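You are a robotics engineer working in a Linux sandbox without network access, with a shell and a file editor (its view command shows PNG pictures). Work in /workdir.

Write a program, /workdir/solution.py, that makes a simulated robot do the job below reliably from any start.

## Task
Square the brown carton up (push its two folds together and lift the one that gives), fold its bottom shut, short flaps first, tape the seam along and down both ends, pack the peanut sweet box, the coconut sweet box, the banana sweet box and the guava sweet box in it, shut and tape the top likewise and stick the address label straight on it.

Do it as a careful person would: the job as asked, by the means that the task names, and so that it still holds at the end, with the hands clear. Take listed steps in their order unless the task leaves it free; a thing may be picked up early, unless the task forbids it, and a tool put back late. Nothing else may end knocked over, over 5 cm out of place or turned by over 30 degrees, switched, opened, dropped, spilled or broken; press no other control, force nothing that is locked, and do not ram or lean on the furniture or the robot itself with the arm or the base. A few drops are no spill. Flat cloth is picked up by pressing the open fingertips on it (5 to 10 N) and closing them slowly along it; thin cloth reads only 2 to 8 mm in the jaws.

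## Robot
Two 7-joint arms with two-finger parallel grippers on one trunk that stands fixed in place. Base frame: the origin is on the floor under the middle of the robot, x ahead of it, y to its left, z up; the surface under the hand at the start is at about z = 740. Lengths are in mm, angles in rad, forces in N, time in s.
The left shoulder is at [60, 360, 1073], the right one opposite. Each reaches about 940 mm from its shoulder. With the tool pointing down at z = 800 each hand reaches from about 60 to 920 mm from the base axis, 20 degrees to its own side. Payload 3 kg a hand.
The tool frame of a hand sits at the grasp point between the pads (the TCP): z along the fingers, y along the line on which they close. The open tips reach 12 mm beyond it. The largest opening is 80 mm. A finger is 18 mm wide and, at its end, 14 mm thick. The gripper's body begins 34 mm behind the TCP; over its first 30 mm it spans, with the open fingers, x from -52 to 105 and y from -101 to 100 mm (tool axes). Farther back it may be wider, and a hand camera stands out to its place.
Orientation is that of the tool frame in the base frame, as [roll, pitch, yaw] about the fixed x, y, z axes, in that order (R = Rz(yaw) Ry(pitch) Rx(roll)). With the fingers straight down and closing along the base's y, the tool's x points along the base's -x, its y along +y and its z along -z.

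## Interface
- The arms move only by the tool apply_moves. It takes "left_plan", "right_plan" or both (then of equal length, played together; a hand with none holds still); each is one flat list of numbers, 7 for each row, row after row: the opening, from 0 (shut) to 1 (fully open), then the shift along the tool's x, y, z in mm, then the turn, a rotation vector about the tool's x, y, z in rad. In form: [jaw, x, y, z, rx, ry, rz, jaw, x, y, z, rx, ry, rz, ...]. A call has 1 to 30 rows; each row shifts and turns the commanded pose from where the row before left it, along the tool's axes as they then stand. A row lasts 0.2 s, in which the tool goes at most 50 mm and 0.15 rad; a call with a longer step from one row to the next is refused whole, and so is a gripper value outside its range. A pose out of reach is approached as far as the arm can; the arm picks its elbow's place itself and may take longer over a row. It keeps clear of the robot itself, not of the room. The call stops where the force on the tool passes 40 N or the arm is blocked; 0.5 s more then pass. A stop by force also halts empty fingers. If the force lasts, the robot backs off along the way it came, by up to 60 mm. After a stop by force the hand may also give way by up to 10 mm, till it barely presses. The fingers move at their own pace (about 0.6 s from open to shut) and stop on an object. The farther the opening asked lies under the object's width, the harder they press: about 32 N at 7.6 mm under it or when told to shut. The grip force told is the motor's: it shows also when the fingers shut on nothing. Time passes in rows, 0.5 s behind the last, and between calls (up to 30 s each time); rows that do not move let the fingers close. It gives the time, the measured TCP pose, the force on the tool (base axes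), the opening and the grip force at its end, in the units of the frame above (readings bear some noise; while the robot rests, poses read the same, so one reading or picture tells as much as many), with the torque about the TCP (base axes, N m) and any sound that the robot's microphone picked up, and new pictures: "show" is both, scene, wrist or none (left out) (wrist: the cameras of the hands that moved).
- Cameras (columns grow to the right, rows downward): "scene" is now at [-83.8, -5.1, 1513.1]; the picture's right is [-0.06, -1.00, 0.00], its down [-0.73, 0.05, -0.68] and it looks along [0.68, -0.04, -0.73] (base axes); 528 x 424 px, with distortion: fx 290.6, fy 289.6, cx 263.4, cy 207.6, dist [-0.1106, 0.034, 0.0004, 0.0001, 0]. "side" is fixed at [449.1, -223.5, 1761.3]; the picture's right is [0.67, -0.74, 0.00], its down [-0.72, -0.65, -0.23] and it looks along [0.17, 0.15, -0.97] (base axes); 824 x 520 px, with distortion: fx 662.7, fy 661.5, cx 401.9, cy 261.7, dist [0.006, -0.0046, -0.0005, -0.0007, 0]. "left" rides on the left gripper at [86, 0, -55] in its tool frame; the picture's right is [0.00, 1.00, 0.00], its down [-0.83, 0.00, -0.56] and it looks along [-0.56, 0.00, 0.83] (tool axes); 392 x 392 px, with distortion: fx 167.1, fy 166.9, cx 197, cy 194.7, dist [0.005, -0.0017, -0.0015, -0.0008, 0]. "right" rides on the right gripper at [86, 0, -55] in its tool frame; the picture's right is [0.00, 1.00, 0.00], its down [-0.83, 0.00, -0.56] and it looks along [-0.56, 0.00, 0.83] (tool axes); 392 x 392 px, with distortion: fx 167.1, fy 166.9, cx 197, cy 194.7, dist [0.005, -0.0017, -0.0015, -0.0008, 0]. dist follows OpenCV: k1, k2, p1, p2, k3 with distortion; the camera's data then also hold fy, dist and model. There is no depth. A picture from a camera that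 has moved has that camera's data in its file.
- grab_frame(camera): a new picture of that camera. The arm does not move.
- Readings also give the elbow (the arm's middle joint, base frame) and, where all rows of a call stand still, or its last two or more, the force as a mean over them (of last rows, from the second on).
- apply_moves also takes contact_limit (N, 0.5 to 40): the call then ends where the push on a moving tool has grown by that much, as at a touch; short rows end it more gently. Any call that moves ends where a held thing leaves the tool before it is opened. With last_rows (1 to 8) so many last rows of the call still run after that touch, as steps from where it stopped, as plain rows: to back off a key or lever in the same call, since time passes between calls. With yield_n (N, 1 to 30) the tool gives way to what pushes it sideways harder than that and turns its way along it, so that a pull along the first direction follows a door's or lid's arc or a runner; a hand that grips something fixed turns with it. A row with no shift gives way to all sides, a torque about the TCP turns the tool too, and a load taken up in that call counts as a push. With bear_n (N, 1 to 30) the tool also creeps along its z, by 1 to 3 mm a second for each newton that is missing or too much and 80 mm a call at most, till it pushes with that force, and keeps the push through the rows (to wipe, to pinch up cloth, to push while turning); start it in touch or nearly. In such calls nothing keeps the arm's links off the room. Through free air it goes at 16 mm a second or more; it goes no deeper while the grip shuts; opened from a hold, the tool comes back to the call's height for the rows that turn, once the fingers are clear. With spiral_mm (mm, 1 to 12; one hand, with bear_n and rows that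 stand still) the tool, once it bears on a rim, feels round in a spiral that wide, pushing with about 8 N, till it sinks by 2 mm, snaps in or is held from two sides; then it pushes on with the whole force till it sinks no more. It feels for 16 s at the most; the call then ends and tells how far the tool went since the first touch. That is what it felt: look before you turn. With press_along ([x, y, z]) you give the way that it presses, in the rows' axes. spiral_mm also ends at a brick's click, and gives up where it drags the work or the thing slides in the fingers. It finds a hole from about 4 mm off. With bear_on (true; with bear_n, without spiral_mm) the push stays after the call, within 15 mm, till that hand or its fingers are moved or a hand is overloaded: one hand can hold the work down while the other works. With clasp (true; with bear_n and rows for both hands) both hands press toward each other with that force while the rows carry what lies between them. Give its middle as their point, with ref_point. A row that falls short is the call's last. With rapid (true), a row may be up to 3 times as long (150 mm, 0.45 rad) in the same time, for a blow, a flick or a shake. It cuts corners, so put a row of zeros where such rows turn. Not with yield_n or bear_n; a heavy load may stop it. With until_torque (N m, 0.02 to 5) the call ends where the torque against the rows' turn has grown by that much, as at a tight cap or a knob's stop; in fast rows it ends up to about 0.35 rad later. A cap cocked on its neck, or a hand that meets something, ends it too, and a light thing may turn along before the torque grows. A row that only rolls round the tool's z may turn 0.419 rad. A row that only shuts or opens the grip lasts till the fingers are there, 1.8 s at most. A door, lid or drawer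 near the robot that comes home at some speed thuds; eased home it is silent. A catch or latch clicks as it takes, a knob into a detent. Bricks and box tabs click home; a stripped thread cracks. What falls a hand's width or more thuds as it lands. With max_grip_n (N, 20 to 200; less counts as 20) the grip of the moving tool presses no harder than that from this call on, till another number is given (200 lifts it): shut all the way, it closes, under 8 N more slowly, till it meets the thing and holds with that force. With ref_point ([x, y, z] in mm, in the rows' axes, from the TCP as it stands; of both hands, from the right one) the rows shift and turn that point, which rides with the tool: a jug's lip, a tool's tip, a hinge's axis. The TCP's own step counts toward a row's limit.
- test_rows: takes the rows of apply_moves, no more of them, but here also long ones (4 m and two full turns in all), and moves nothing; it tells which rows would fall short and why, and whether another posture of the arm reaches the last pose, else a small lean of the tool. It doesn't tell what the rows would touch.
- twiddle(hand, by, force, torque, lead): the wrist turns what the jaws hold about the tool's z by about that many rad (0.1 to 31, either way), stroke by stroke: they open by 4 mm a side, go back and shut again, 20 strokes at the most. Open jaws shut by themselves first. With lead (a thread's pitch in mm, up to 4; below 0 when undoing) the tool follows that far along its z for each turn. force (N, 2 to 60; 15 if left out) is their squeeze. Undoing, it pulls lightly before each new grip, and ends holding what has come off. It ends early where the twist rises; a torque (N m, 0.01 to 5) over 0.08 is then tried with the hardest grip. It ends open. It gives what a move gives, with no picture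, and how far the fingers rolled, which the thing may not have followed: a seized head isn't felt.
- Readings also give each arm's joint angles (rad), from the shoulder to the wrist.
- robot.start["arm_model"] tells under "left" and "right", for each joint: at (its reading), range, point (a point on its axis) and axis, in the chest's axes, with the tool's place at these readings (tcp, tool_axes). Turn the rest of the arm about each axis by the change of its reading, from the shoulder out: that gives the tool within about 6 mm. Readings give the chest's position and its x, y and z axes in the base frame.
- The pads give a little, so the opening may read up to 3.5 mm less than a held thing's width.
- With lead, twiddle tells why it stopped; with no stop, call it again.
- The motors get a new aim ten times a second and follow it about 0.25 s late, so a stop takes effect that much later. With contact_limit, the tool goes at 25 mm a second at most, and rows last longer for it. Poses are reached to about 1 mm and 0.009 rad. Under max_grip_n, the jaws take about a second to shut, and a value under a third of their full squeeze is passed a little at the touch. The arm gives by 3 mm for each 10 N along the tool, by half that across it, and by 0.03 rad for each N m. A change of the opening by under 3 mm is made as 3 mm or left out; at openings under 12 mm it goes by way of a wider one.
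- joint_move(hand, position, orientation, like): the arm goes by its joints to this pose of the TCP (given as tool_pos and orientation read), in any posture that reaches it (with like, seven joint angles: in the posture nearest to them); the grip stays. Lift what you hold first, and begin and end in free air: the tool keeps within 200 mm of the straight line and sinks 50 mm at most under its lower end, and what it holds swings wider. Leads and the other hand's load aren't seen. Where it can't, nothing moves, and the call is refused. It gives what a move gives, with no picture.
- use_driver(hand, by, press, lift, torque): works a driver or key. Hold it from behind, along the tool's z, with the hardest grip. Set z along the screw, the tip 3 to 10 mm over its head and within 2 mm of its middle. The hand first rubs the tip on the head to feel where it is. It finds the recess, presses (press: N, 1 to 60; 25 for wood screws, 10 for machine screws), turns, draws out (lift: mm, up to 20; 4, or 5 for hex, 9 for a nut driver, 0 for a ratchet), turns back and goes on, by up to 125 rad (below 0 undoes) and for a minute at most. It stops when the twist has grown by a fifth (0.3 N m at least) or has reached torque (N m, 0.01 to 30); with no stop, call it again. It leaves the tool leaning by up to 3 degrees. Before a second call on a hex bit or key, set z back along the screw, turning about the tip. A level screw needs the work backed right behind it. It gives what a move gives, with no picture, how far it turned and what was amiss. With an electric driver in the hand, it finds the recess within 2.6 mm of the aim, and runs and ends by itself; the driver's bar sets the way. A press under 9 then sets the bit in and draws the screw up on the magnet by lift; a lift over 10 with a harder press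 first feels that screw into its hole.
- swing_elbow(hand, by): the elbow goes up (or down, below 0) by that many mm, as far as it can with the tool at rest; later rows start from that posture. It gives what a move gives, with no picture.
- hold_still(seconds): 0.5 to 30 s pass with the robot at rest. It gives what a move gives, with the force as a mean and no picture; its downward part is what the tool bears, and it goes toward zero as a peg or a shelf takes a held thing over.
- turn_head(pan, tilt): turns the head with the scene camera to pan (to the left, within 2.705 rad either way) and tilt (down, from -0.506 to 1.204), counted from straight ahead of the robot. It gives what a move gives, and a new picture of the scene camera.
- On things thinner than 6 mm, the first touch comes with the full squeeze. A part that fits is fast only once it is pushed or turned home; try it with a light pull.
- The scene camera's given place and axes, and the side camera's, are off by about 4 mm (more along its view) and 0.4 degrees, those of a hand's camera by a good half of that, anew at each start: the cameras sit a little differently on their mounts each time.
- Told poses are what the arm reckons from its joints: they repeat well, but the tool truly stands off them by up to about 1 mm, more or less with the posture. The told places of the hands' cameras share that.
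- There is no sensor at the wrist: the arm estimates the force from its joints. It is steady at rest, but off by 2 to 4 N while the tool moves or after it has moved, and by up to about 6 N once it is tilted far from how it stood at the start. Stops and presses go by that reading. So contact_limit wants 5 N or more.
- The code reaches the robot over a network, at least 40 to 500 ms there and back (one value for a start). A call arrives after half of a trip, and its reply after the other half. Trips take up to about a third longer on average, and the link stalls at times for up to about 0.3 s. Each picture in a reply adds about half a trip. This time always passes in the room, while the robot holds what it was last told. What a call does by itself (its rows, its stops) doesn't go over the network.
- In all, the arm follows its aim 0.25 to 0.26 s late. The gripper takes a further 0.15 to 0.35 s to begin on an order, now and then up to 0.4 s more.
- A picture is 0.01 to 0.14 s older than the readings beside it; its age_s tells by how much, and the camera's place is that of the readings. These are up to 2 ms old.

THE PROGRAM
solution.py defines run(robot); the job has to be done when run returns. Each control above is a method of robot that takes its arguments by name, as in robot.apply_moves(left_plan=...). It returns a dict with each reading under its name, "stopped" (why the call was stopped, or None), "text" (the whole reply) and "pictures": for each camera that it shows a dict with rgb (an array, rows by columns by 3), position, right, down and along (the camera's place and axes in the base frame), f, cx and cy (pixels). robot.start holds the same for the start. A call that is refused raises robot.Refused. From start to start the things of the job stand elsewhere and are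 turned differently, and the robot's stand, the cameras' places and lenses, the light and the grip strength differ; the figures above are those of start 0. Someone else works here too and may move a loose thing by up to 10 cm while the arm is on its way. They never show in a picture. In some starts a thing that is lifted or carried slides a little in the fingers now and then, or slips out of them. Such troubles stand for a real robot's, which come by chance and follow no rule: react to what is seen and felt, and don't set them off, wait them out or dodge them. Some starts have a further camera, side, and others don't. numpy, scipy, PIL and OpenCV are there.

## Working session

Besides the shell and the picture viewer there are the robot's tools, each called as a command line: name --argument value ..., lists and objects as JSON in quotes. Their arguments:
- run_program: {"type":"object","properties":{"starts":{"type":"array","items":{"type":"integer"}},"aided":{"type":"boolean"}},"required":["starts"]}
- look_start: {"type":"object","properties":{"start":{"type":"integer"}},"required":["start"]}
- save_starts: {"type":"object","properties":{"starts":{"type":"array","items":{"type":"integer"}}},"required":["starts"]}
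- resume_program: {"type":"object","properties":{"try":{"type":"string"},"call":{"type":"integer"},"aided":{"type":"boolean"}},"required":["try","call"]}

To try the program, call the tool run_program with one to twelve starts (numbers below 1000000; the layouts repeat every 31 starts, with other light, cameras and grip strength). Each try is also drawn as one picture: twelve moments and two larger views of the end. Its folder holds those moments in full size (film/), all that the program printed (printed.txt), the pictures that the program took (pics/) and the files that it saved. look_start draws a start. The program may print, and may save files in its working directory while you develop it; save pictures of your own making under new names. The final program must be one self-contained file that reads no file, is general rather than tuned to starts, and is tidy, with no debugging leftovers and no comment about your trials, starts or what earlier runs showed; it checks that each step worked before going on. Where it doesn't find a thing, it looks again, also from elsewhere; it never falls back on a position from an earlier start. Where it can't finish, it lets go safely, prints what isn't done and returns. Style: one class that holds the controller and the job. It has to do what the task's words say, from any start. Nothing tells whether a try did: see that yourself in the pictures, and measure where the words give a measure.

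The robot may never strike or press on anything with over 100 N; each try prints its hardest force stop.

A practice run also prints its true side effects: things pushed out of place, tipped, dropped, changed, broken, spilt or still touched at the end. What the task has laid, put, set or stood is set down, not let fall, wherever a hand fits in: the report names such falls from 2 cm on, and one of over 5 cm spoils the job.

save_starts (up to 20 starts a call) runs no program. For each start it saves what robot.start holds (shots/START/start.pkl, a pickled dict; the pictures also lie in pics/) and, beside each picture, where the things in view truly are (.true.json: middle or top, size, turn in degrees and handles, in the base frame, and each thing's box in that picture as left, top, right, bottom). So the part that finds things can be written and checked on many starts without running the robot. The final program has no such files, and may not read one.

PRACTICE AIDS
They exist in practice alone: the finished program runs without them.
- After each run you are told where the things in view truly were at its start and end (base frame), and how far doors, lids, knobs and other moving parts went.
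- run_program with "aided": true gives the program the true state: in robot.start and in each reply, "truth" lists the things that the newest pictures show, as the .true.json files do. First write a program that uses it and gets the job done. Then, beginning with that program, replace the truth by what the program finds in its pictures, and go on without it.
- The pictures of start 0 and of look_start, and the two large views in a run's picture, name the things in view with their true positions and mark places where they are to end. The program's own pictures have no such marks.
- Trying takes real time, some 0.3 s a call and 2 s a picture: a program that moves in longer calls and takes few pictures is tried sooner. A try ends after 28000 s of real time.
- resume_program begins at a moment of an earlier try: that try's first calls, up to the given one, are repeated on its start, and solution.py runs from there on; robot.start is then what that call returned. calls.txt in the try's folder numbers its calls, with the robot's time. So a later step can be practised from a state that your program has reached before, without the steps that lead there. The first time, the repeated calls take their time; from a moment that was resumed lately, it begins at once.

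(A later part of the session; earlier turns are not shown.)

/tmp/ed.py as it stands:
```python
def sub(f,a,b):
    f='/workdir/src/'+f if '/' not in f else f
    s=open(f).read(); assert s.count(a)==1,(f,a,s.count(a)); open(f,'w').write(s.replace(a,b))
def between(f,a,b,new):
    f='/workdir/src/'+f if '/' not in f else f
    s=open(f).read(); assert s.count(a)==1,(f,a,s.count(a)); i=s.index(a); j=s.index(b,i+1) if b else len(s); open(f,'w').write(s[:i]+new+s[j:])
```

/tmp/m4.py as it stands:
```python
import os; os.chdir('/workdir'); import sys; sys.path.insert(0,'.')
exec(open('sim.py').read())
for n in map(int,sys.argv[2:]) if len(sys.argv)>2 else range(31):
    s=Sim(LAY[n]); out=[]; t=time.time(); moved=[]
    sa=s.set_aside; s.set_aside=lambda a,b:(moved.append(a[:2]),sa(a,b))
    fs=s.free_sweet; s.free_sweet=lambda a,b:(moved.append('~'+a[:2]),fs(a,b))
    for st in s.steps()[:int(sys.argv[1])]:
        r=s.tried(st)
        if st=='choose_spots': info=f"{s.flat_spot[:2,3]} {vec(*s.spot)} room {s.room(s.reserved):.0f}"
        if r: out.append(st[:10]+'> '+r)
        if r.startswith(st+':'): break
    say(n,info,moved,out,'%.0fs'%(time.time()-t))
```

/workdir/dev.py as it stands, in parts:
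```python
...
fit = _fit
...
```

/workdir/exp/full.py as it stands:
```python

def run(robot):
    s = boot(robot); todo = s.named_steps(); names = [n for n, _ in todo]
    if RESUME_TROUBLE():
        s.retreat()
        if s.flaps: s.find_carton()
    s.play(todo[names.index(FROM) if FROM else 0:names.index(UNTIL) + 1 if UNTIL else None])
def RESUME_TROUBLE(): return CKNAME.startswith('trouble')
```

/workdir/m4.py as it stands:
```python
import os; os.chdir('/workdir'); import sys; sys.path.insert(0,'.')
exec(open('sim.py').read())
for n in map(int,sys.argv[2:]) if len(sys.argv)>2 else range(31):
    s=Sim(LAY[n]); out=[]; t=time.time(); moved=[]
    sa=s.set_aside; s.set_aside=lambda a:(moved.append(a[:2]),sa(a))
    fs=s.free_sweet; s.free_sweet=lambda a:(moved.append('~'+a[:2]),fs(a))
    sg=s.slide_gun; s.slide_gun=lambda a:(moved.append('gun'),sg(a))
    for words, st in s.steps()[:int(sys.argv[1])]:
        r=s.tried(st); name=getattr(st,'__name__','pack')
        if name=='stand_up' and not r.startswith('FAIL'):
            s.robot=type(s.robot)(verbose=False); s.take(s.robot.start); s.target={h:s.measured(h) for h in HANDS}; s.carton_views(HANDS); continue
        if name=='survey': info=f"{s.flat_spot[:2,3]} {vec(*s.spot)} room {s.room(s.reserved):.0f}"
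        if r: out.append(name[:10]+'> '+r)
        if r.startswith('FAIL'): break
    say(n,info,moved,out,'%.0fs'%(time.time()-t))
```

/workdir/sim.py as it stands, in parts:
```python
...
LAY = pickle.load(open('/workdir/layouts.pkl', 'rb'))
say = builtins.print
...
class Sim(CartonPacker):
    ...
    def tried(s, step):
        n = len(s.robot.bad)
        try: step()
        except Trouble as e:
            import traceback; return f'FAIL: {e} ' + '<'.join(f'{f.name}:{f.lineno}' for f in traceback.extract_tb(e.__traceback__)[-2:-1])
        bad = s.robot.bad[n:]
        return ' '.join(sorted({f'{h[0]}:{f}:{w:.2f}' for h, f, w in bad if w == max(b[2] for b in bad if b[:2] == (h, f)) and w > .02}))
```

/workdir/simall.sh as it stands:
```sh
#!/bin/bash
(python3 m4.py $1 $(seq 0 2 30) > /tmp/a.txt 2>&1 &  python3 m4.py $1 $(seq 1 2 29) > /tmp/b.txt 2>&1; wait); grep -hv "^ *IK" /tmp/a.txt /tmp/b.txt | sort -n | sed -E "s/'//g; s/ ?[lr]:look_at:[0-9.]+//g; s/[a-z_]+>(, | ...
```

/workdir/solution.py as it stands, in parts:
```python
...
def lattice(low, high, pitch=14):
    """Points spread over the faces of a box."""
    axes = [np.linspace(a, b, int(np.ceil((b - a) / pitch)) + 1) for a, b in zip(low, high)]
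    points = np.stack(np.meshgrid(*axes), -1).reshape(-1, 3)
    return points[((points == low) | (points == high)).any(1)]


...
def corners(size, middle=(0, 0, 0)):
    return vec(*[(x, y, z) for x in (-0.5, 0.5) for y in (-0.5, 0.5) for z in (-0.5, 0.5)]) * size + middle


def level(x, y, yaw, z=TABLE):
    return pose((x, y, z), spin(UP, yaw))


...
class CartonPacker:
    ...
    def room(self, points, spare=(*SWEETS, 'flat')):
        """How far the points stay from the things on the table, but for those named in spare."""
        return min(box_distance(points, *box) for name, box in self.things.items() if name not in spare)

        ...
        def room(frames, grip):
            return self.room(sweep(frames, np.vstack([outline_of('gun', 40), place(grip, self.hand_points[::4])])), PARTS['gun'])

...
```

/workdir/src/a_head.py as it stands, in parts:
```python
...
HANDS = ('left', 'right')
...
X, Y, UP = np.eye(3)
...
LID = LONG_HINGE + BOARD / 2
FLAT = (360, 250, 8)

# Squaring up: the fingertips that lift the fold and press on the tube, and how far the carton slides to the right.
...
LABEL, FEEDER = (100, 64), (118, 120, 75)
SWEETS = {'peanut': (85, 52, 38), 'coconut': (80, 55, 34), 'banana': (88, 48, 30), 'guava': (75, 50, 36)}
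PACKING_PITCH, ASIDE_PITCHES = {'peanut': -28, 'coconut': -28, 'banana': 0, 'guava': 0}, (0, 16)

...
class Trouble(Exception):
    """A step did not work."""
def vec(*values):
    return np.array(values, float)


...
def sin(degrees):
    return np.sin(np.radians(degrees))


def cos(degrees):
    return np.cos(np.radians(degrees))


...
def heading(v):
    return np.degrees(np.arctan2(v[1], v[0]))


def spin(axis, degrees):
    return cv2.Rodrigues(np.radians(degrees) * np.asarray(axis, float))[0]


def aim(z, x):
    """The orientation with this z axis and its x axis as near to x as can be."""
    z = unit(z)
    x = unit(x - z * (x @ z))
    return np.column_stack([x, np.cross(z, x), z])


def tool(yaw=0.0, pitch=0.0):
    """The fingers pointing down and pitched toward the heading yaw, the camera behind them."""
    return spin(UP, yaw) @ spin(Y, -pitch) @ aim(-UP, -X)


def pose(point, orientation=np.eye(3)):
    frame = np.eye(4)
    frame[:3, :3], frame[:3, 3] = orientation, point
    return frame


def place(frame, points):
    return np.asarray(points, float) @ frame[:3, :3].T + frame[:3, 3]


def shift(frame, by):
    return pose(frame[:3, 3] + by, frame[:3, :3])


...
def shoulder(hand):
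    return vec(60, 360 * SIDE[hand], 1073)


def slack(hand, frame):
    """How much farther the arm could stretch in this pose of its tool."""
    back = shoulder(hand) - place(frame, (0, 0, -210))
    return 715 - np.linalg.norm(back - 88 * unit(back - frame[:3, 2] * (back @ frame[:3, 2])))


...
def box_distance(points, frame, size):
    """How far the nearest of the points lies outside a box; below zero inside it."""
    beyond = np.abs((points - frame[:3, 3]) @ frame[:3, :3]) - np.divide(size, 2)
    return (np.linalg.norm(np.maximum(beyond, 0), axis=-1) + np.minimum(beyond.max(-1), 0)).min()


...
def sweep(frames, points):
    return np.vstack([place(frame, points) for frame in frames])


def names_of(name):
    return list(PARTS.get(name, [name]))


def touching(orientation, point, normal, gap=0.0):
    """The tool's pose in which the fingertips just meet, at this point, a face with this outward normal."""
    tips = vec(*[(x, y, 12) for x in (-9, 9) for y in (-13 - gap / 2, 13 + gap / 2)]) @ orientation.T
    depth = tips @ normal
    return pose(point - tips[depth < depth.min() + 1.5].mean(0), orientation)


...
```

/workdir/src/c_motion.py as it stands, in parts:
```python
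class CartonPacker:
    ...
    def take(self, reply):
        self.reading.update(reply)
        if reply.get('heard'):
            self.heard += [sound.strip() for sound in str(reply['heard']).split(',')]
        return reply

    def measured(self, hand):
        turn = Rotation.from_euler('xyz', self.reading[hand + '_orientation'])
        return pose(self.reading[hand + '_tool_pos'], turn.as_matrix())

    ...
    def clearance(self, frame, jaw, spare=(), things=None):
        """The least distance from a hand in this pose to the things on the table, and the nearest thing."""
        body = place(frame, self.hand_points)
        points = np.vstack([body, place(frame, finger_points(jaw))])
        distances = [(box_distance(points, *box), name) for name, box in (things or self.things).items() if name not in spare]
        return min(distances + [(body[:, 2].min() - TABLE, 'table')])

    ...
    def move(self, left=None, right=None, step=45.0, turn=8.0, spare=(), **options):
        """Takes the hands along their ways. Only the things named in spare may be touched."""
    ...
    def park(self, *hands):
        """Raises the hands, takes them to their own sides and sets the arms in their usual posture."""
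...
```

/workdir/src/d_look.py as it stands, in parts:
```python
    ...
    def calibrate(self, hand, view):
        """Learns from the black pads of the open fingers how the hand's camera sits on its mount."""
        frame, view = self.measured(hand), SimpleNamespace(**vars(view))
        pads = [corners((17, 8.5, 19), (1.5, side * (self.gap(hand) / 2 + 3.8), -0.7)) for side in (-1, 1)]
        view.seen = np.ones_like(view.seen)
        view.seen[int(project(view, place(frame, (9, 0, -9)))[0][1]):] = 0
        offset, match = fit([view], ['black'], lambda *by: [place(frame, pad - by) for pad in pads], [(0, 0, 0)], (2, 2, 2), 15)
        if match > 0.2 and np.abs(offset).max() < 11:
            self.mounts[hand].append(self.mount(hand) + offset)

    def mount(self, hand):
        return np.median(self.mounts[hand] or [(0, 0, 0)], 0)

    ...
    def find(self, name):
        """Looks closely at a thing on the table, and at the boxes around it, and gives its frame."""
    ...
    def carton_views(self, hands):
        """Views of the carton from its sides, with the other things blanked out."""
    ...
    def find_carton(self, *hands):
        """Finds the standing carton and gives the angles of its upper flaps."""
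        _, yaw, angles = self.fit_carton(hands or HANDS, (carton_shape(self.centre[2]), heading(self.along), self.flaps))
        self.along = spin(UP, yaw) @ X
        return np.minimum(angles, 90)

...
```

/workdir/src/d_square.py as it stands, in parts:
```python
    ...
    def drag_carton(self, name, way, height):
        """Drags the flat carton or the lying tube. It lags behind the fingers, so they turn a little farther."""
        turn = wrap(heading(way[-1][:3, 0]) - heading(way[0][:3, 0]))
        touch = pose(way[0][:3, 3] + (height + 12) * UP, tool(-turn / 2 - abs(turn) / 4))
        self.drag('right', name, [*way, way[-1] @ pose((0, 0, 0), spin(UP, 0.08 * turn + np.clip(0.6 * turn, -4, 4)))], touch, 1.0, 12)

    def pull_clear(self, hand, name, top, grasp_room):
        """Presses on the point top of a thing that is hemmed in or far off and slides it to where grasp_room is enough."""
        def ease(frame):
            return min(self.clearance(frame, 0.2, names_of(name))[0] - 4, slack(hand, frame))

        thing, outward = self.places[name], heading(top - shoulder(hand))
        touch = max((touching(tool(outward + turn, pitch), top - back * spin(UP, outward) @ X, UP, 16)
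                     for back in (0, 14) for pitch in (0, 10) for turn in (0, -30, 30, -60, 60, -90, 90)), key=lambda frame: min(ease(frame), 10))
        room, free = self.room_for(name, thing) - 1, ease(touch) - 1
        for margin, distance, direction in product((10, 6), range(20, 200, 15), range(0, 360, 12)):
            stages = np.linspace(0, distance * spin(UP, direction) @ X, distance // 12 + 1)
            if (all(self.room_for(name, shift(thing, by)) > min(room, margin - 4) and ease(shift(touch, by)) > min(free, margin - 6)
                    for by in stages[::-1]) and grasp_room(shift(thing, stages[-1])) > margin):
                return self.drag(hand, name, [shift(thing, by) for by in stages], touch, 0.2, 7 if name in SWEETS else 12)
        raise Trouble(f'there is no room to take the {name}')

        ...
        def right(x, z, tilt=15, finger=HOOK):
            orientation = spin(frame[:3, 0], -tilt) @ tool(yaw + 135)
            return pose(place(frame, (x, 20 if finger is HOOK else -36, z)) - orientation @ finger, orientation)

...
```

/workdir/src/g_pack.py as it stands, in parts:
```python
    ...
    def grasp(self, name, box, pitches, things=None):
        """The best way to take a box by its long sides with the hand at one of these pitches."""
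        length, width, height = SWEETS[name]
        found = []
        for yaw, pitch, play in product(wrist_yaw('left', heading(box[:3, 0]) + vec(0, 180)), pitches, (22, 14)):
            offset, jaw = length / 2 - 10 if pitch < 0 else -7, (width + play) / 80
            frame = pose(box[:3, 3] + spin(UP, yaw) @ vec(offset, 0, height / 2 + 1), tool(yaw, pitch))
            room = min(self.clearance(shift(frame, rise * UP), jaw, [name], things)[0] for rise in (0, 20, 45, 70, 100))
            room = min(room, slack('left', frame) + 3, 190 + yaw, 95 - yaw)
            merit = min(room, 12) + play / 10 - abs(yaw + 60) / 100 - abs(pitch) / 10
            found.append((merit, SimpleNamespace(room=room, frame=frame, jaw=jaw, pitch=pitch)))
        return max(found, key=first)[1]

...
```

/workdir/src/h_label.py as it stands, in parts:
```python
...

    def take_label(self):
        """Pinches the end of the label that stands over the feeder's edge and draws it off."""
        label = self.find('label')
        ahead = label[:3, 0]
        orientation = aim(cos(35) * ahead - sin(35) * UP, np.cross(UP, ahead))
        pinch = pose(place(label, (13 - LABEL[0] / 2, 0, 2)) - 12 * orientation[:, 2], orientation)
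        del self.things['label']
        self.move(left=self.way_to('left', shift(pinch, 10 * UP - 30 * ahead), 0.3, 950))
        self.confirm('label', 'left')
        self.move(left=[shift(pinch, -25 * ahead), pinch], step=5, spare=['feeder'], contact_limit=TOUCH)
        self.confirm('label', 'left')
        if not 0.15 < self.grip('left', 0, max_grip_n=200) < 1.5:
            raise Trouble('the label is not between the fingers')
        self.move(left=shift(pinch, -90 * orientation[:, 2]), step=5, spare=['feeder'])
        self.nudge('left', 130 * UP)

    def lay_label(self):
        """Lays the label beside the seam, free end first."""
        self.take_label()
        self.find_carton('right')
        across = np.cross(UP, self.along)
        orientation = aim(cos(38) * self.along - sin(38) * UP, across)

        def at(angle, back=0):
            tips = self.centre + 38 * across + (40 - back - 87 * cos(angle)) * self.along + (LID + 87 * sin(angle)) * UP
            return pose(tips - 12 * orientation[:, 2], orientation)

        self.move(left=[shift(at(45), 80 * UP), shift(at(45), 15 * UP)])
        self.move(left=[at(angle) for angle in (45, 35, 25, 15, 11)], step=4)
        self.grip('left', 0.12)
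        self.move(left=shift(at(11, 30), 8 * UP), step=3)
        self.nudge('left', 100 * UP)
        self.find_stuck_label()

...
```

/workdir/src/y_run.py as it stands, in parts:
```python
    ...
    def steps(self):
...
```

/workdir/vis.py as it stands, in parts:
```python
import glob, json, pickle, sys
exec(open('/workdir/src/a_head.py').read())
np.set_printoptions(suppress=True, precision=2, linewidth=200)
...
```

```bash
cd /workdir; cat > /tmp/e.py <<'E'
exec(open('/tmp/ed.py').read())
between('h_label.py', "    def take_label(self):", "        del self.things['label']", '''    def label_pinch(self):
        """The pose in which the left hand takes the label. If the carton is in that hand's way, it is slid to the right."""
        for _ in range(4):
            label = self.find('label')
            ahead = label[:3, 0]
            orientation = aim(cos(35) * ahead - sin(35) * UP, np.cross(UP, ahead))
            pinch = pose(place(label, (13 - LABEL[0] / 2, 0, 2)) - 12 * orientation[:, 2], orientation)
            swept = sweep([pinch, shift(pinch, -30 * ahead), shift(pinch, -90 * orientation[:, 2])], self.hand_points)
            way = [pose(self.centre - by * Y, spin(UP, heading(self.along))) for by in range(0, 160, 8)]
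            blocked = sum(box_distance(swept, frame, SHUT) < 8 for frame in way)
            if not blocked:
                return pinch, ahead
            self.park('left')
            self.drag_carton('carton', way[:blocked + 2], LID)
            self.find_carton()
            self.park('right')
        raise Trouble('there is no room to take the label')

    def take_label(self):
        """Pinches the end of the label that stands over the feeder's edge and draws it off."""
        pinch, ahead = self.label_pinch()
''')
sub('h_label.py', "        del self.things['label']\n", "        del self.things['label']\n")
sub('h_label.py', "self.move(left=shift(pinch, -90 * orientation[:, 2]), step=5, spare=['feeder'])", "self.move(left=pinch @ pose((0, 0, -90)), step=5, spare=['feeder'])")
sub('h_label.py', "shift(pinch, -90 * orientation[:, 2])], self.hand_points)", "pinch @ pose((0, 0, -90))], self.hand_points)")
sub('a_head.py', "FLAT = (360, 250, 8)\n", "FLAT, SHUT = (360, 250, 8), (217, 157, 109)\n")
sub('a_head.py', "'guava': 0}, (0, 16)", "'guava': 0}, (0, 16, 28)")
sub('g_pack.py', "offset, jaw = length / 2 - 10 if pitch < 0 else -7, (width + play) / 80", "along, jaw = np.sign(pitch) * (10 - length / 2) if abs(pitch) > 20 else -7, (width + play) / 80")
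sub('g_pack.py', "vec(offset, 0, height / 2 + 1)", "vec(along, 0, height / 2 + 1)")
sub('g_pack.py', "for rise in (0, 20, 45, 70, 100))", "for rise in (0, 20, 45, 70, 100, 140))")
between('d_square.py', "        def ease(frame):", "        room, free =", '''        def ease(frame, rises=(0, 60, 120)):
            return min(*[self.clearance(shift(frame, rise * UP), 0.2, names_of(name))[0] - 4 for rise in rises], slack(hand, frame))

        thing, outward = self.places[name], heading(top - shoulder(hand))
        touch = max((touching(tool(outward + turn, pitch), top + thing[:3, :3] @ (x, y, 0), UP, 16)
                     for x, y in ((0, 0), (0, 12), (0, -12), (22, 0), (-22, 0)) for pitch in (0, 10) for turn in sorted(range(-90, 91, 15), key=abs)),
                    key=lambda frame: min(ease(frame), 10))
''')
sub('d_square.py', "ease(shift(touch, by)) > min(free, margin - 6)", "ease(shift(touch, by), [0]) > min(free, margin - 6)")
sub('d_look.py', "offset, match = fit([view], ['black']", "error, match = fit([view], ['black']")
sub('d_look.py', """np.abs(offset).max() < 11:
            self.mounts[hand].append(self.mount(hand) + offset)""", """np.abs(error).max() < 11:
            self.mounts[hand].append(self.mount(hand) + error)""")
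E
python3 /tmp/e.py; ./simall.sh 22 | cut -c1-170; ./mk exp/full.py 101_start107 lay_label
```

```text
0 [ 566. -280.] [ 571. -195.] room 48 [ba, gu, ~gu] [] 11s
1 [ 635. -240.] [ 615. -135.] room 22 [co, pe, ba] [] 9s
2 [ 604. -240.] [ 609. -150.] room 22 [pe, ba] [] 9s
3 [ 612. -300.] [ 587. -180.] room 57 [pe, ba] [] 11s
4 [ 587. -160.] [ 567. -195.] room 23 [ba, gu] [] 9s
5 [ 531. -360.] [ 531. -240.] room 12 [pe] [] 7s
6 [ 643. -220.] [ 643. -120.] room 28 [pe, co, ba, gu] [lay_label> l:grip:0.07 l:nudge:0.07 l:take_label:0.13] 12s
7 [ 581. -280.] [ 565. -195.] room 23 [pe] [] 7s
8 [ 610. -300.] [ 615. -135.] room 55 [co, pe, ba, gu] [lay_label> FAIL: there is no room to take the label take_label:1515] 11s
9 [ 639. -200.] [ 639. -105.] room 20 [pe, ba, gun, gun] [] 10s
10 [ 583. -120.] [ 565. -195.] room 26 [pe] [] 7s
11 [ 612. -180.] [ 567. -195.] room 26 [gu] [] 7s
12 [ 612. -240.] [ 567. -195.] room 23 [ba] [lay_label> l:grip:0.02 l:nudge:0.08 l:take_label:0.15] 8s
13 [ 602. -300.] [ 557. -210.] room 34 [pe, gu, ~gu, gun, gun] [] 13s
14 [ 635. -280.] [ 615. -150.] room 39 [pe, co, ba] [lay_label> FAIL: there is no room to take the label take_label:1515] 10s
15 [ 581. -340.] [ 531. -225.] room 56 [pe, ba, ~ba] [] 11s
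16 [ 587. -320.] [ 567. -195.] room 26 [pe, ba] [lay_label> FAIL: there is no room to take the label take_label:1515] 9s
17 [ 658. -260.] [ 613. -150.] room 39 [ba, pe] [] 9s
18 [ 606. -300.] [ 596. -165.] room 50 [ba, co, pe, ~pe] [] 12s
19 [ 635. -280.] [ 600. -165.] room 23 [pe, ba, ~ba] [] 15s
20 [ 612. -300.] [ 567. -195.] room 24 [ba, pe, ~pe] [] 12s
21 [ 566. -280.] [ 535. -225.] room 20 [pe, ba] [] 10s
22 [ 581. -200.] [ 565. -195.] room 18 [pe, gu, ~gu] [] 12s
23 [ 656. -260.] [ 611. -150.] room 31 [pe] [] 7s
24 [ 440. -120.] [ 505. -180.] room 21 [pe, ba] [square_up> l:nudge:0.16 l:set_down:0.23, tape> r:roll:0.02] 10s
25 [ 585. -240.] [ 565. -195.] room 36 [pe] [square_up> l:take_sweet:0.12] 8s
26 [ 440. -260.] [ 505. -255.] room 16 [pe, ba] [] 9s
27 [ 662. -260.] [ 602. -150.] room 51 [pe, ba, gu] [lay_label> FAIL: there is no room to take the label take_label:1515] 9s
28 [ 633. -120.] [ 613. -150.] room 22 [pe] [lay_label> l:nudge:0.02 l:take_label:0.09] 7s
29 [ 635. -200.] [ 635. -120.] room 56 [ba, pe] [] 8s
30 [ 508. -280.] [ 550. -210.] room 21 [pe, ba, ~ba] [square_up> l:set_down:0.18 l:take_sweet:0.08, lay_label> l:grip:0.22 l:lay_label:0.36 l:nudge:0.28 l:take_label:0.32
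try 101_start107 call 727 ['727 1000.2 s joint_move\n']
```

```bash
cd /workdir; cat > /tmp/e.py <<'E'
exec(open('/tmp/ed.py').read())
sub('h_label.py', """            self.find_carton()
            self.park('right')
        raise""", """            self.centre = self.centre - 8 * (blocked + 1) * Y
            self.find_carton()
            self.park('right')
        raise""")
E
python3 /tmp/e.py; python3 m4.py 22 8 14 16 27 | cut -c1-200; ./mk exp/full.py 101_start107 lay_label
```

```text
8 [ 610. -300.] [ 615. -135.] room 55 ['co', 'pe', 'ba', 'gu'] [] 10s
14 [ 635. -280.] [ 615. -150.] room 39 ['pe', 'co', 'ba'] [] 9s
16 [ 587. -320.] [ 567. -195.] room 26 ['pe', 'ba'] ['lay_label> l:grip:0.16 l:take_label:0.13', 'press_labe> l:press_label:1.32'] 8s
27 [ 662. -260.] [ 602. -150.] room 51 ['pe', 'ba', 'gu'] [] 9s
try 101_start107 call 727 ['727 1000.2 s joint_move\n']
```

resume_program --try "101_start107" --call 727 --aided true

```text
start 107: the program ran to its end; ended at 1112 s after 95 calls; force stops 1, the hardest at 40 N; side effects: peanut sweet box was let fall 2 cm into its place; coconut sweet box was let fall 3 cm into its place; picture: runs/102_start107/film.png
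truly, at the start (base frame, mm): brown carton middle [696.0, -270.0, 742.0], turned -84.0 degrees; peanut sweet box middle [549.0, -95.0, 759.0], turned -65.0 degrees; brown carton inside top [652.0, -274.0, 818.0], turned -84.0 degrees; coconut sweet box middle [561.0, 35.0, 757.0], turned -75.0 degrees; banana sweet box middle [715.0, -70.0, 755.0], turned -129.0 degrees; guava sweet box middle [676.0, 130.0, 758.0], turned 1.0 degrees; address label middle [819.0, 0.0, 815.0], turned -79.0 degrees; brown carton left bottom flap middle [608.0, -248.0, 748.0], turned to 0.0 degrees (shut 90.0, open 0.0); brown carton front bottom flap middle [608.0, -279.0, 742.0], turned to 0.0 degrees (shut 90.0, open 0.0); brown carton back bottom flap middle [623.0, -428.0, 751.0], turned to 0.0 degrees (shut 90.0, open 0.0); brown carton left wall middle [693.0, -240.0, 748.0], turned to 2.0 degrees (shut 90.0, open 0.0); label feeder middle [851.0, 6.0, 777.0], turned -79.0 degrees; brown carton back wall middle [711.0, -419.0, 751.0], turned to 178.0 degrees (shut 90.0, open 0.0); brown carton left top flap middle [777.0, -231.0, 748.0], turned to 0.0 degrees (shut 90.0, open 0.0); brown carton front top flap middle [784.0, -261.0, 742.0], turned to 0.0 degrees (shut 90.0, open 0.0)
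truly, at the end (base frame, mm): brown carton middle [609.0, -99.0, 792.0], turned 0.0 degrees; peanut sweet box middle [668.0, -183.0, 766.0], turned -1.0 degrees; brown carton inside top [609.0, -175.0, 748.0], turned 0.0 degrees; coconut sweet box middle [559.0, -185.0, 764.0], turned 180.0 degrees; banana sweet box middle [666.0, -180.0, 800.0], turned 180.0 degrees; guava sweet box middle [562.0, -180.0, 799.0], turned 180.0 degrees; address label middle [602.0, -139.0, 845.0], turned -90.0 degrees; brown carton back top flap middle [610.0, -214.0, 843.0], turned to 90.2 degrees (shut 90.0, open 0.0); brown carton left top flap middle [541.0, -176.0, 839.0], turned to 89.9 degrees (shut 90.0, open 0.0); brown carton back wall middle [610.0, -252.0, 792.0], turned to 90.2 degrees (shut 90.0, open 0.0); brown carton left wall middle [503.0, -176.0, 792.0], turned to 89.8 degrees (shut 90.0, open 0.0); brown carton front top flap middle [609.0, -137.0, 843.0], turned to 90.3 degrees (shut 90.0, open 0.0); brown carton right top flap middle [678.0, -175.0, 839.0], turned to 89.9 degrees (shut 90.0, open 0.0); brown carton left bottom flap middle [541.0, -176.0, 745.0], turned to 89.7 degrees (shut 90.0, open 0.0); brown carton back bottom flap middle [610.0, -214.0, 742.0], turned to 90.0 degrees (shut 90.0, open 0.0); red tape gun middle [715.0, -617.0, 769.0], turned 28.0 degrees
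truly, parts that move: brown carton left bottom flap turns from 90 (shut) to 0 (open) degrees: 0 at the start, 0 to 105.5 on the way, 89.7 at the end; brown carton front bottom flap turns from 90 (shut) to 0 (open) degrees: 0 at the start, -75.5 to 90.3 on the way, 90 at the end; brown carton back bottom flap turns from 90 (shut) to 0 (open) degrees: 0 at the start, -76.3 to 90.3 on the way, 90 at the end; brown carton left wall turns from 90 (shut) to 0 (open) degrees: 2 at the start, 2 to 135 on the way, 89.8 at the end; brown carton back wall turns from 90 (shut) to 0 (open) degrees: 178 at the start, 45 to 178 on the way, 90.2 at the end; brown carton left top flap turns from 90 (shut) to 0 (open) degrees: 0 at the start, 0 to 103.1 on the way, 89.9 at the end; brown carton front top flap turns from 90 (shut) to 0 (open) degrees: 0 at the start, -75.6 to 90.3 on the way, 90.3 at the end; brown carton back top flap turns from 90 (shut) to 0 (open) degrees: 0 at the start, -75.7 to 90.3 on the way, 90.2 at the end
DONE
```

```bash
cd /workdir; cat src/h_label.py | head -36; cat mock.py | head -60; cat > /tmp/t2.py <<'E'
exec(open('sim.py').read())
for n in (8,14,16,27):
    s=Sim(LAY[n])
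    for words, st in s.steps():
        r=s.tried(st); name=getattr(st,'__name__','pack')
        if name=='stand_up': s.robot=type(s.robot)(verbose=False); s.take(s.robot.start); s.target={h:s.measured(h) for h in HANDS}; s.carton_views(HANDS)
    say(n,s.spot,s.centre,LAY[n]['label'],r, slack('left',pose(s.centre+(40,38,LID+12),tool(0,5))))
E
python3 /tmp/t2.py | grep -v IK
```

```text
    # ---------------------------------------------------------------- the label

    def label_pinch(self):
        """The pose in which the left hand takes the label. If the carton is in that hand's way, it is slid to the right."""
        for _ in range(4):
            label = self.find('label')
            ahead = label[:3, 0]
            orientation = aim(cos(35) * ahead - sin(35) * UP, np.cross(UP, ahead))
            pinch = pose(place(label, (13 - LABEL[0] / 2, 0, 2)) - 12 * orientation[:, 2], orientation)
            swept = sweep([pinch, shift(pinch, -30 * ahead), pinch @ pose((0, 0, -90))], self.hand_points)
            way = [pose(self.centre - by * Y, spin(UP, heading(self.along))) for by in range(0, 160, 8)]
            blocked = sum(box_distance(swept, frame, SHUT) < 8 for frame in way)
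            if not blocked:
                return pinch, ahead
            self.park('left')
            self.drag_carton('carton', way[:blocked + 2], LID)
            self.centre = self.centre - 8 * (blocked + 1) * Y
            self.find_carton()
            self.park('right')
        raise Trouble('there is no room to take the label')

    def take_label(self):
        """Pinches the end of the label that stands over the feeder's edge and draws it off."""
        pinch, ahead = self.label_pinch()
        del self.things['label']
        self.move(left=self.way_to('left', shift(pinch, 10 * UP - 30 * ahead), 0.3, 950))
        self.confirm('label', 'left')
        self.move(left=[shift(pinch, -25 * ahead), pinch], step=5, spare=['feeder'], contact_limit=TOUCH)
        self.confirm('label', 'left')
        if not 0.15 < self.grip('left', 0, max_grip_n=200) < 1.5:
            raise Trouble('the label is not between the fingers')
        self.move(left=pinch @ pose((0, 0, -90)), step=5, spare=['feeder'])
        self.nudge('left', 130 * UP)

    def lay_label(self):
        """Lays the label beside the seam, free end first."""
"""python3 mock.py [run call]: runs solution.py against a kinematic mock (no contact, no pictures)."""
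import sys, re, glob, os, pickle, numpy as np, runpy
from scipy.spatial.transform import Rotation as Rot
import kin, lib
class Mock:
    class Refused(Exception): pass
    def __init__(s, q=None, verbose=True):
        s.q = q or {'left': np.array([0, -.5, 0, 2.6, 0, 1.05, 0.]), 'right': np.array([-.3, -.5, 0, 2.6, 0, 1.05, -.3])}
        s.T = {h: kin.ARM[h].fk(s.q[h])[0] for h in s.q}; s.j = {h: 1. for h in s.q}; s.t = 0; s.start = s.reply(); s.start['arm_model'] = kin.O['arm_model']; s.bad = []; s.verbose = verbose
    def reply(s):
        o = {'t': s.t, 'stopped': None, 'text': '', 'pictures': {k: None for k in ('left', 'right', 'scene', 'side')}}
        for h in s.q:
            o.update({h + '_tool_pos': s.T[h][:3, 3].tolist(), h + '_orientation': Rot.from_matrix(s.T[h][:3, :3]).as_euler('xyz').tolist(), h + '_contact_force': [0, 0, 0],
                      h + '_finger_gap': s.j[h] * 80, h + '_grip_force': 0, h + '_joint angles': np.round(s.q[h], 2).tolist(), h + '_elbow': [0, 0, 1400]})
        return o
    def test_rows(s, **k): return {'text': 'ok'}
    def apply_moves(s, **k):
        for h in s.q:
            if h + '_plan' in k:
                rows = np.reshape(k[h + '_plan'], (-1, 7)); assert len(rows) <= 30; worst = 0
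                for r in rows:
                    assert np.linalg.norm(r[1:4]) <= 50 and np.linalg.norm(r[4:]) <= .15 and 0 <= r[0] <= 1
                    s.T[h] = s.T[h] @ lib.pose(r[1:4], lib.Rv(r[4:])); s.j[h] = r[0]
                    s.q[h], n = kin.ARM[h].ik(s.T[h], s.q[h])
                    if n > worst: worst, at = n, (s.T[h][:3, 3].round(), s.q[h].round(2))
                if worst > .01:
                    f = sys._getframe(); names = []
                    while f: names.append(f.f_code.co_name); f = f.f_back
                    s.bad.append((h, names[3] if names[2] == 'move' else names[2], worst))
                    if s.verbose: print('   IK', h, names[2:5], round(worst, 3), *at)
        s.t += len(rows) * .2 + .6; return s.reply()
    def hold_still(s, seconds): s.t += seconds; return s.reply()
    def joint_move(s, hand, position, orientation, like=None):
        s.T[hand] = lib.pose(position, Rot.from_euler('xyz', orientation).as_matrix()); s.q[hand] = kin.ARM[hand].ik(s.T[hand], like)[0]; return s.reply()
    def grab_frame(s, camera): return s.reply()
    def turn_head(s, **k): return s.reply()
if __name__ == '__main__':
    src = os.path.abspath('solution.py'); os.makedirs('/tmp/mock', exist_ok=True); os.chdir('/tmp/mock')
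    g = runpy.run_path(src); D = g['Dev']
    for n in ('note', 'gun_note', 'find_carton', 'true_things', 'sweets', 'feel_roller'): setattr(D, n, lambda *a, **k: None)
    g['run'](Mock())
8 (np.float64(615.0), -135) [ 615.   -223.    792.75] (np.float64(831.61513496226), np.float64(-18.19756081437326), 18.0)  9.247104098183058
14 (np.float64(615.0), -150) [ 615.   -182.    792.75] (np.float64(818.6063029462271), np.float64(-0.2966968474259781), 11.0)  36.807505588007984
16 (np.float64(567.0), -195) [ 567.   -355.    792.75] (np.float64(824.8627294356554), np.float64(-103.4925615719344), 28.0) l:press_label:1.32 -56.18719655361235
27 (np.float64(602.0), -150) [ 602.   -182.    792.75] (np.float64(869.0), np.float64(-38.0), 0.0)  46.550972929883415
```

```bash
cd /workdir; cat > /tmp/e.py <<'E'
exec(open('/tmp/ed.py').read())
between('h_label.py', "    def label_pinch(self):", "    def take_label(self):", '''    def slide_carton(self, goal):
        """Slides the shut carton with the right hand."""
        self.park('left')
        self.drag_carton('carton', [level(*at, heading(self.along), self.centre[2]) for at in np.linspace(self.centre[:2], goal, 6)], LID)
        self.centre = vec(*goal, self.centre[2])
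        self.find_carton('right')

    def label_pinch(self):
        """The pose in which the left hand takes the label, and the label's direction; the carton is slid out of that hand's way."""
        def free(x, y, margin):
            frame = level(x, y, heading(self.along), self.centre[2])
            return min(box_distance(swept, frame, SHUT), self.room(place(frame, lattice(*corners(SHUT)[[0, -1]]))), x - self.edge - 45) > margin

        for _ in range(4):
            label = self.find('label')
            orientation = aim(cos(35) * label[:3, 0] - sin(35) * UP, label[:3, 1])
            pinch = pose(place(label, (13 - LABEL[0] / 2, 0, 2)) - 12 * orientation[:, 2], orientation)
            swept = sweep([pinch, shift(pinch, -30 * label[:3, 0]), pinch @ pose((0, 0, -90))], self.hand_points)
            if free(*self.centre[:2], 6):
                return pinch, label[:3, 0]
            goals = (self.centre[:2] + distance * vec(cos(angle), sin(angle)) for distance in range(10, 220, 10) for angle in range(270, 89, -30))
            self.slide_carton(next((goal for goal in goals if free(*goal, 16)), self.centre[:2] - (0, 60)))
            self.park('right')
        raise Trouble('there is no room to take the label')

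''')
sub('h_label.py', """        self.take_label()
        self.find_carton('right')
""", """        self.take_label()
        if np.linalg.norm(self.centre[:2] - self.spot) > 45:
            self.slide_carton(self.spot)
        else:
            self.find_carton('right')
""")
E
python3 /tmp/e.py; python3 /tmp/t2.py | grep -v IK; ./simall.sh 22 | grep -E "FAIL|Error|label"| cut -c1-200; ./mk exp/full.py 101_start109 trouble1; grep -n "FROM, UNTIL" solution.py; FROM=coconut UNTIL=coconut ./mk exp/full.py 101_start109 trouble1
```

```text
8 (np.float64(615.0), -135) [ 615.   -135.    792.75] (np.float64(831.61513496226), np.float64(-18.19756081437326), 18.0)  66.85920150704817
14 (np.float64(615.0), -150) [ 615.   -180.    792.75] (np.float64(818.6063029462271), np.float64(-0.2966968474259781), 11.0)  38.1210895576437
16 (np.float64(567.0), -195) [ 567.   -195.    792.75] (np.float64(824.8627294356554), np.float64(-103.4925615719344), 28.0)  63.256667961862036
27 (np.float64(602.0), -150) [ 602.   -180.    792.75] (np.float64(869.0), np.float64(-38.0), 0.0)  47.881505504984375
6 [ 643. -220.] [ 643. -120.] room 28 [pe, co, ba, gu] [lay_label> l:grip:0.07 l:nudge:0.07 l:take_label:0.13] 12s
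12 [ 612. -240.] [ 567. -195.] room 23 [ba] [lay_label> l:grip:0.02 l:nudge:0.08 l:take_label:0.15] 7s
16 [ 587. -320.] [ 567. -195.] room 26 [pe, ba] [lay_label> l:grip:0.05 l:take_label:0.11] 9s
28 [ 633. -120.] [ 613. -150.] room 22 [pe] [lay_label> l:nudge:0.02 l:take_label:0.09] 7s
30 [ 508. -280.] [ 550. -210.] room 21 [pe, ba, ~ba] [square_up> l:set_down:0.18 l:take_sweet:0.08, lay_label> l:grip:0.22 l:lay_label:0.36 l:nudge:0.28 l:take_label:0.32, press_labe> l:park:1.62] 11s
try 101_start109 call 517 ['517 672.2 s apply_moves\n']
1755:FROM, UNTIL = 'trouble1', None
try 101_start109 call 517 ['517 672.2 s apply_moves\n']
```

resume_program --try "101_start109" --call 517 --aided true

```text
start 109: the program ran to its end; ended at 781 s after 89 calls; force stops 0; side effects: coconut sweet box was let fall 3 cm into its place; picture: runs/103_start109/film.png
truly, at the start (base frame, mm): brown carton middle [580.0, -289.0, 742.0], turned -57.0 degrees; peanut sweet box middle [530.0, -75.0, 759.0], turned 4.0 degrees; brown carton inside top [542.0, -313.0, 818.0], turned -57.0 degrees; coconut sweet box middle [583.0, 214.0, 757.0], turned 8.0 degrees; banana sweet box middle [673.0, -6.0, 755.0], turned -75.0 degrees; guava sweet box middle [744.0, 109.0, 758.0], turned 111.0 degrees; address label middle [825.0, -103.0, 815.0], turned -62.0 degrees; brown carton back bottom flap middle [585.0, -463.0, 751.0], turned to 0.0 degrees (shut 90.0, open 0.0); brown carton front bottom flap middle [505.0, -336.0, 742.0], turned to 0.0 degrees (shut 90.0, open 0.0); brown carton left bottom flap middle [492.0, -309.0, 748.0], turned to 0.0 degrees (shut 90.0, open 0.0); brown carton back wall middle [660.0, -415.0, 751.0], turned to 178.0 degrees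 (shut 90.0, open 0.0); brown carton left wall middle [564.0, -263.0, 748.0], turned to 2.0 degrees (shut 90.0, open 0.0); brown carton back top flap middle [735.0, -367.0, 751.0], turned to 0.0 degrees (shut 90.0, open 0.0); brown carton front top flap middle [655.0, -241.0, 742.0], turned to 0.0 degrees (shut 90.0, open 0.0); brown carton left top flap middle [635.0, -218.0, 748.0], turned to 0.0 degrees (shut 90.0, open 0.0); red tape gun middle [756.0, -628.0, 769.0], turned 2.0 degrees
truly, at the end (base frame, mm): brown carton middle [567.0, -118.0, 792.0], turned 1.0 degrees; peanut sweet box middle [625.0, -199.0, 766.0], turned -1.0 degrees; brown carton inside top [568.0, -195.0, 748.0], turned 1.0 degrees; coconut sweet box middle [521.0, -201.0, 764.0], turned -1.0 degrees; banana sweet box middle [666.0, 26.0, 755.0], turned -90.0 degrees; guava sweet box middle [744.0, 109.0, 758.0], turned 111.0 degrees; address label middle [825.0, -103.0, 815.0], turned -62.0 degrees; brown carton left top flap middle [461.0, -197.0, 877.0], turned to 0.2 degrees (shut 90.0, open 0.0); brown carton back top flap middle [570.0, -298.0, 871.0], turned to -42.7 degrees (shut 90.0, open 0.0); brown carton front top flap middle [566.0, -93.0, 872.0], turned to -41.6 degrees (shut 90.0, open 0.0); brown carton right top flap middle [676.0, -193.0, 877.0], turned to -1.3 degrees (shut 90.0, open 0.0); brown carton back wall middle [569.0, -272.0, 792.0], turned to 90.2 degrees (shut 90.0, open 0.0); brown carton left wall middle [461.0, -197.0, 792.0], turned to 89.8 degrees (shut 90.0, open 0.0); brown carton right wall middle [675.0, -194.0, 792.0], turned to 89.8 degrees (shut 90.0, open 0.0); brown carton left bottom flap middle [499.0, -196.0, 746.0], turned to 89.8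 degrees (shut 90.0, open 0.0); brown carton back bottom flap middle [569.0, -234.0, 742.0], turned to 90.2 degrees (shut 90.0, open 0.0)
truly, parts that move: brown carton back bottom flap turns from 90 (shut) to 0 (open) degrees: 0 at the start, -76.8 to 90.3 on the way, 90.2 at the end; brown carton front bottom flap turns from 90 (shut) to 0 (open) degrees: 0 at the start, -75.8 to 90.3 on the way, 90.1 at the end; brown carton left bottom flap turns from 90 (shut) to 0 (open) degrees: 0 at the start, 0 to 105.8 on the way, 89.8 at the end; brown carton back wall turns from 90 (shut) to 0 (open) degrees: 178 at the start, 45 to 178 on the way, 90.2 at the end; brown carton left wall turns from 90 (shut) to 0 (open) degrees: 2 at the start, 2 to 135 on the way, 89.8 at the end; brown carton back top flap turns from 90 (shut) to 0 (open) degrees: 0 at the start, -77.3 to 8.2 on the way, -42.7 at the end; brown carton front top flap turns from 90 (shut) to 0 (open) degrees: 0 at the start, -75.5 to 6.4 on the way, -41.6 at the end; brown carton left top flap turns from 90 (shut) to 0 (open) degrees: 0 at the start, 0 to 0.2 on the way, 0.2 at the end
DONE
```

```bash
cd /workdir; ./mk exp/full.py; tail -3 solution.py
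```

```text
FROM, UNTIL = None, None
CKNAME = ''
```

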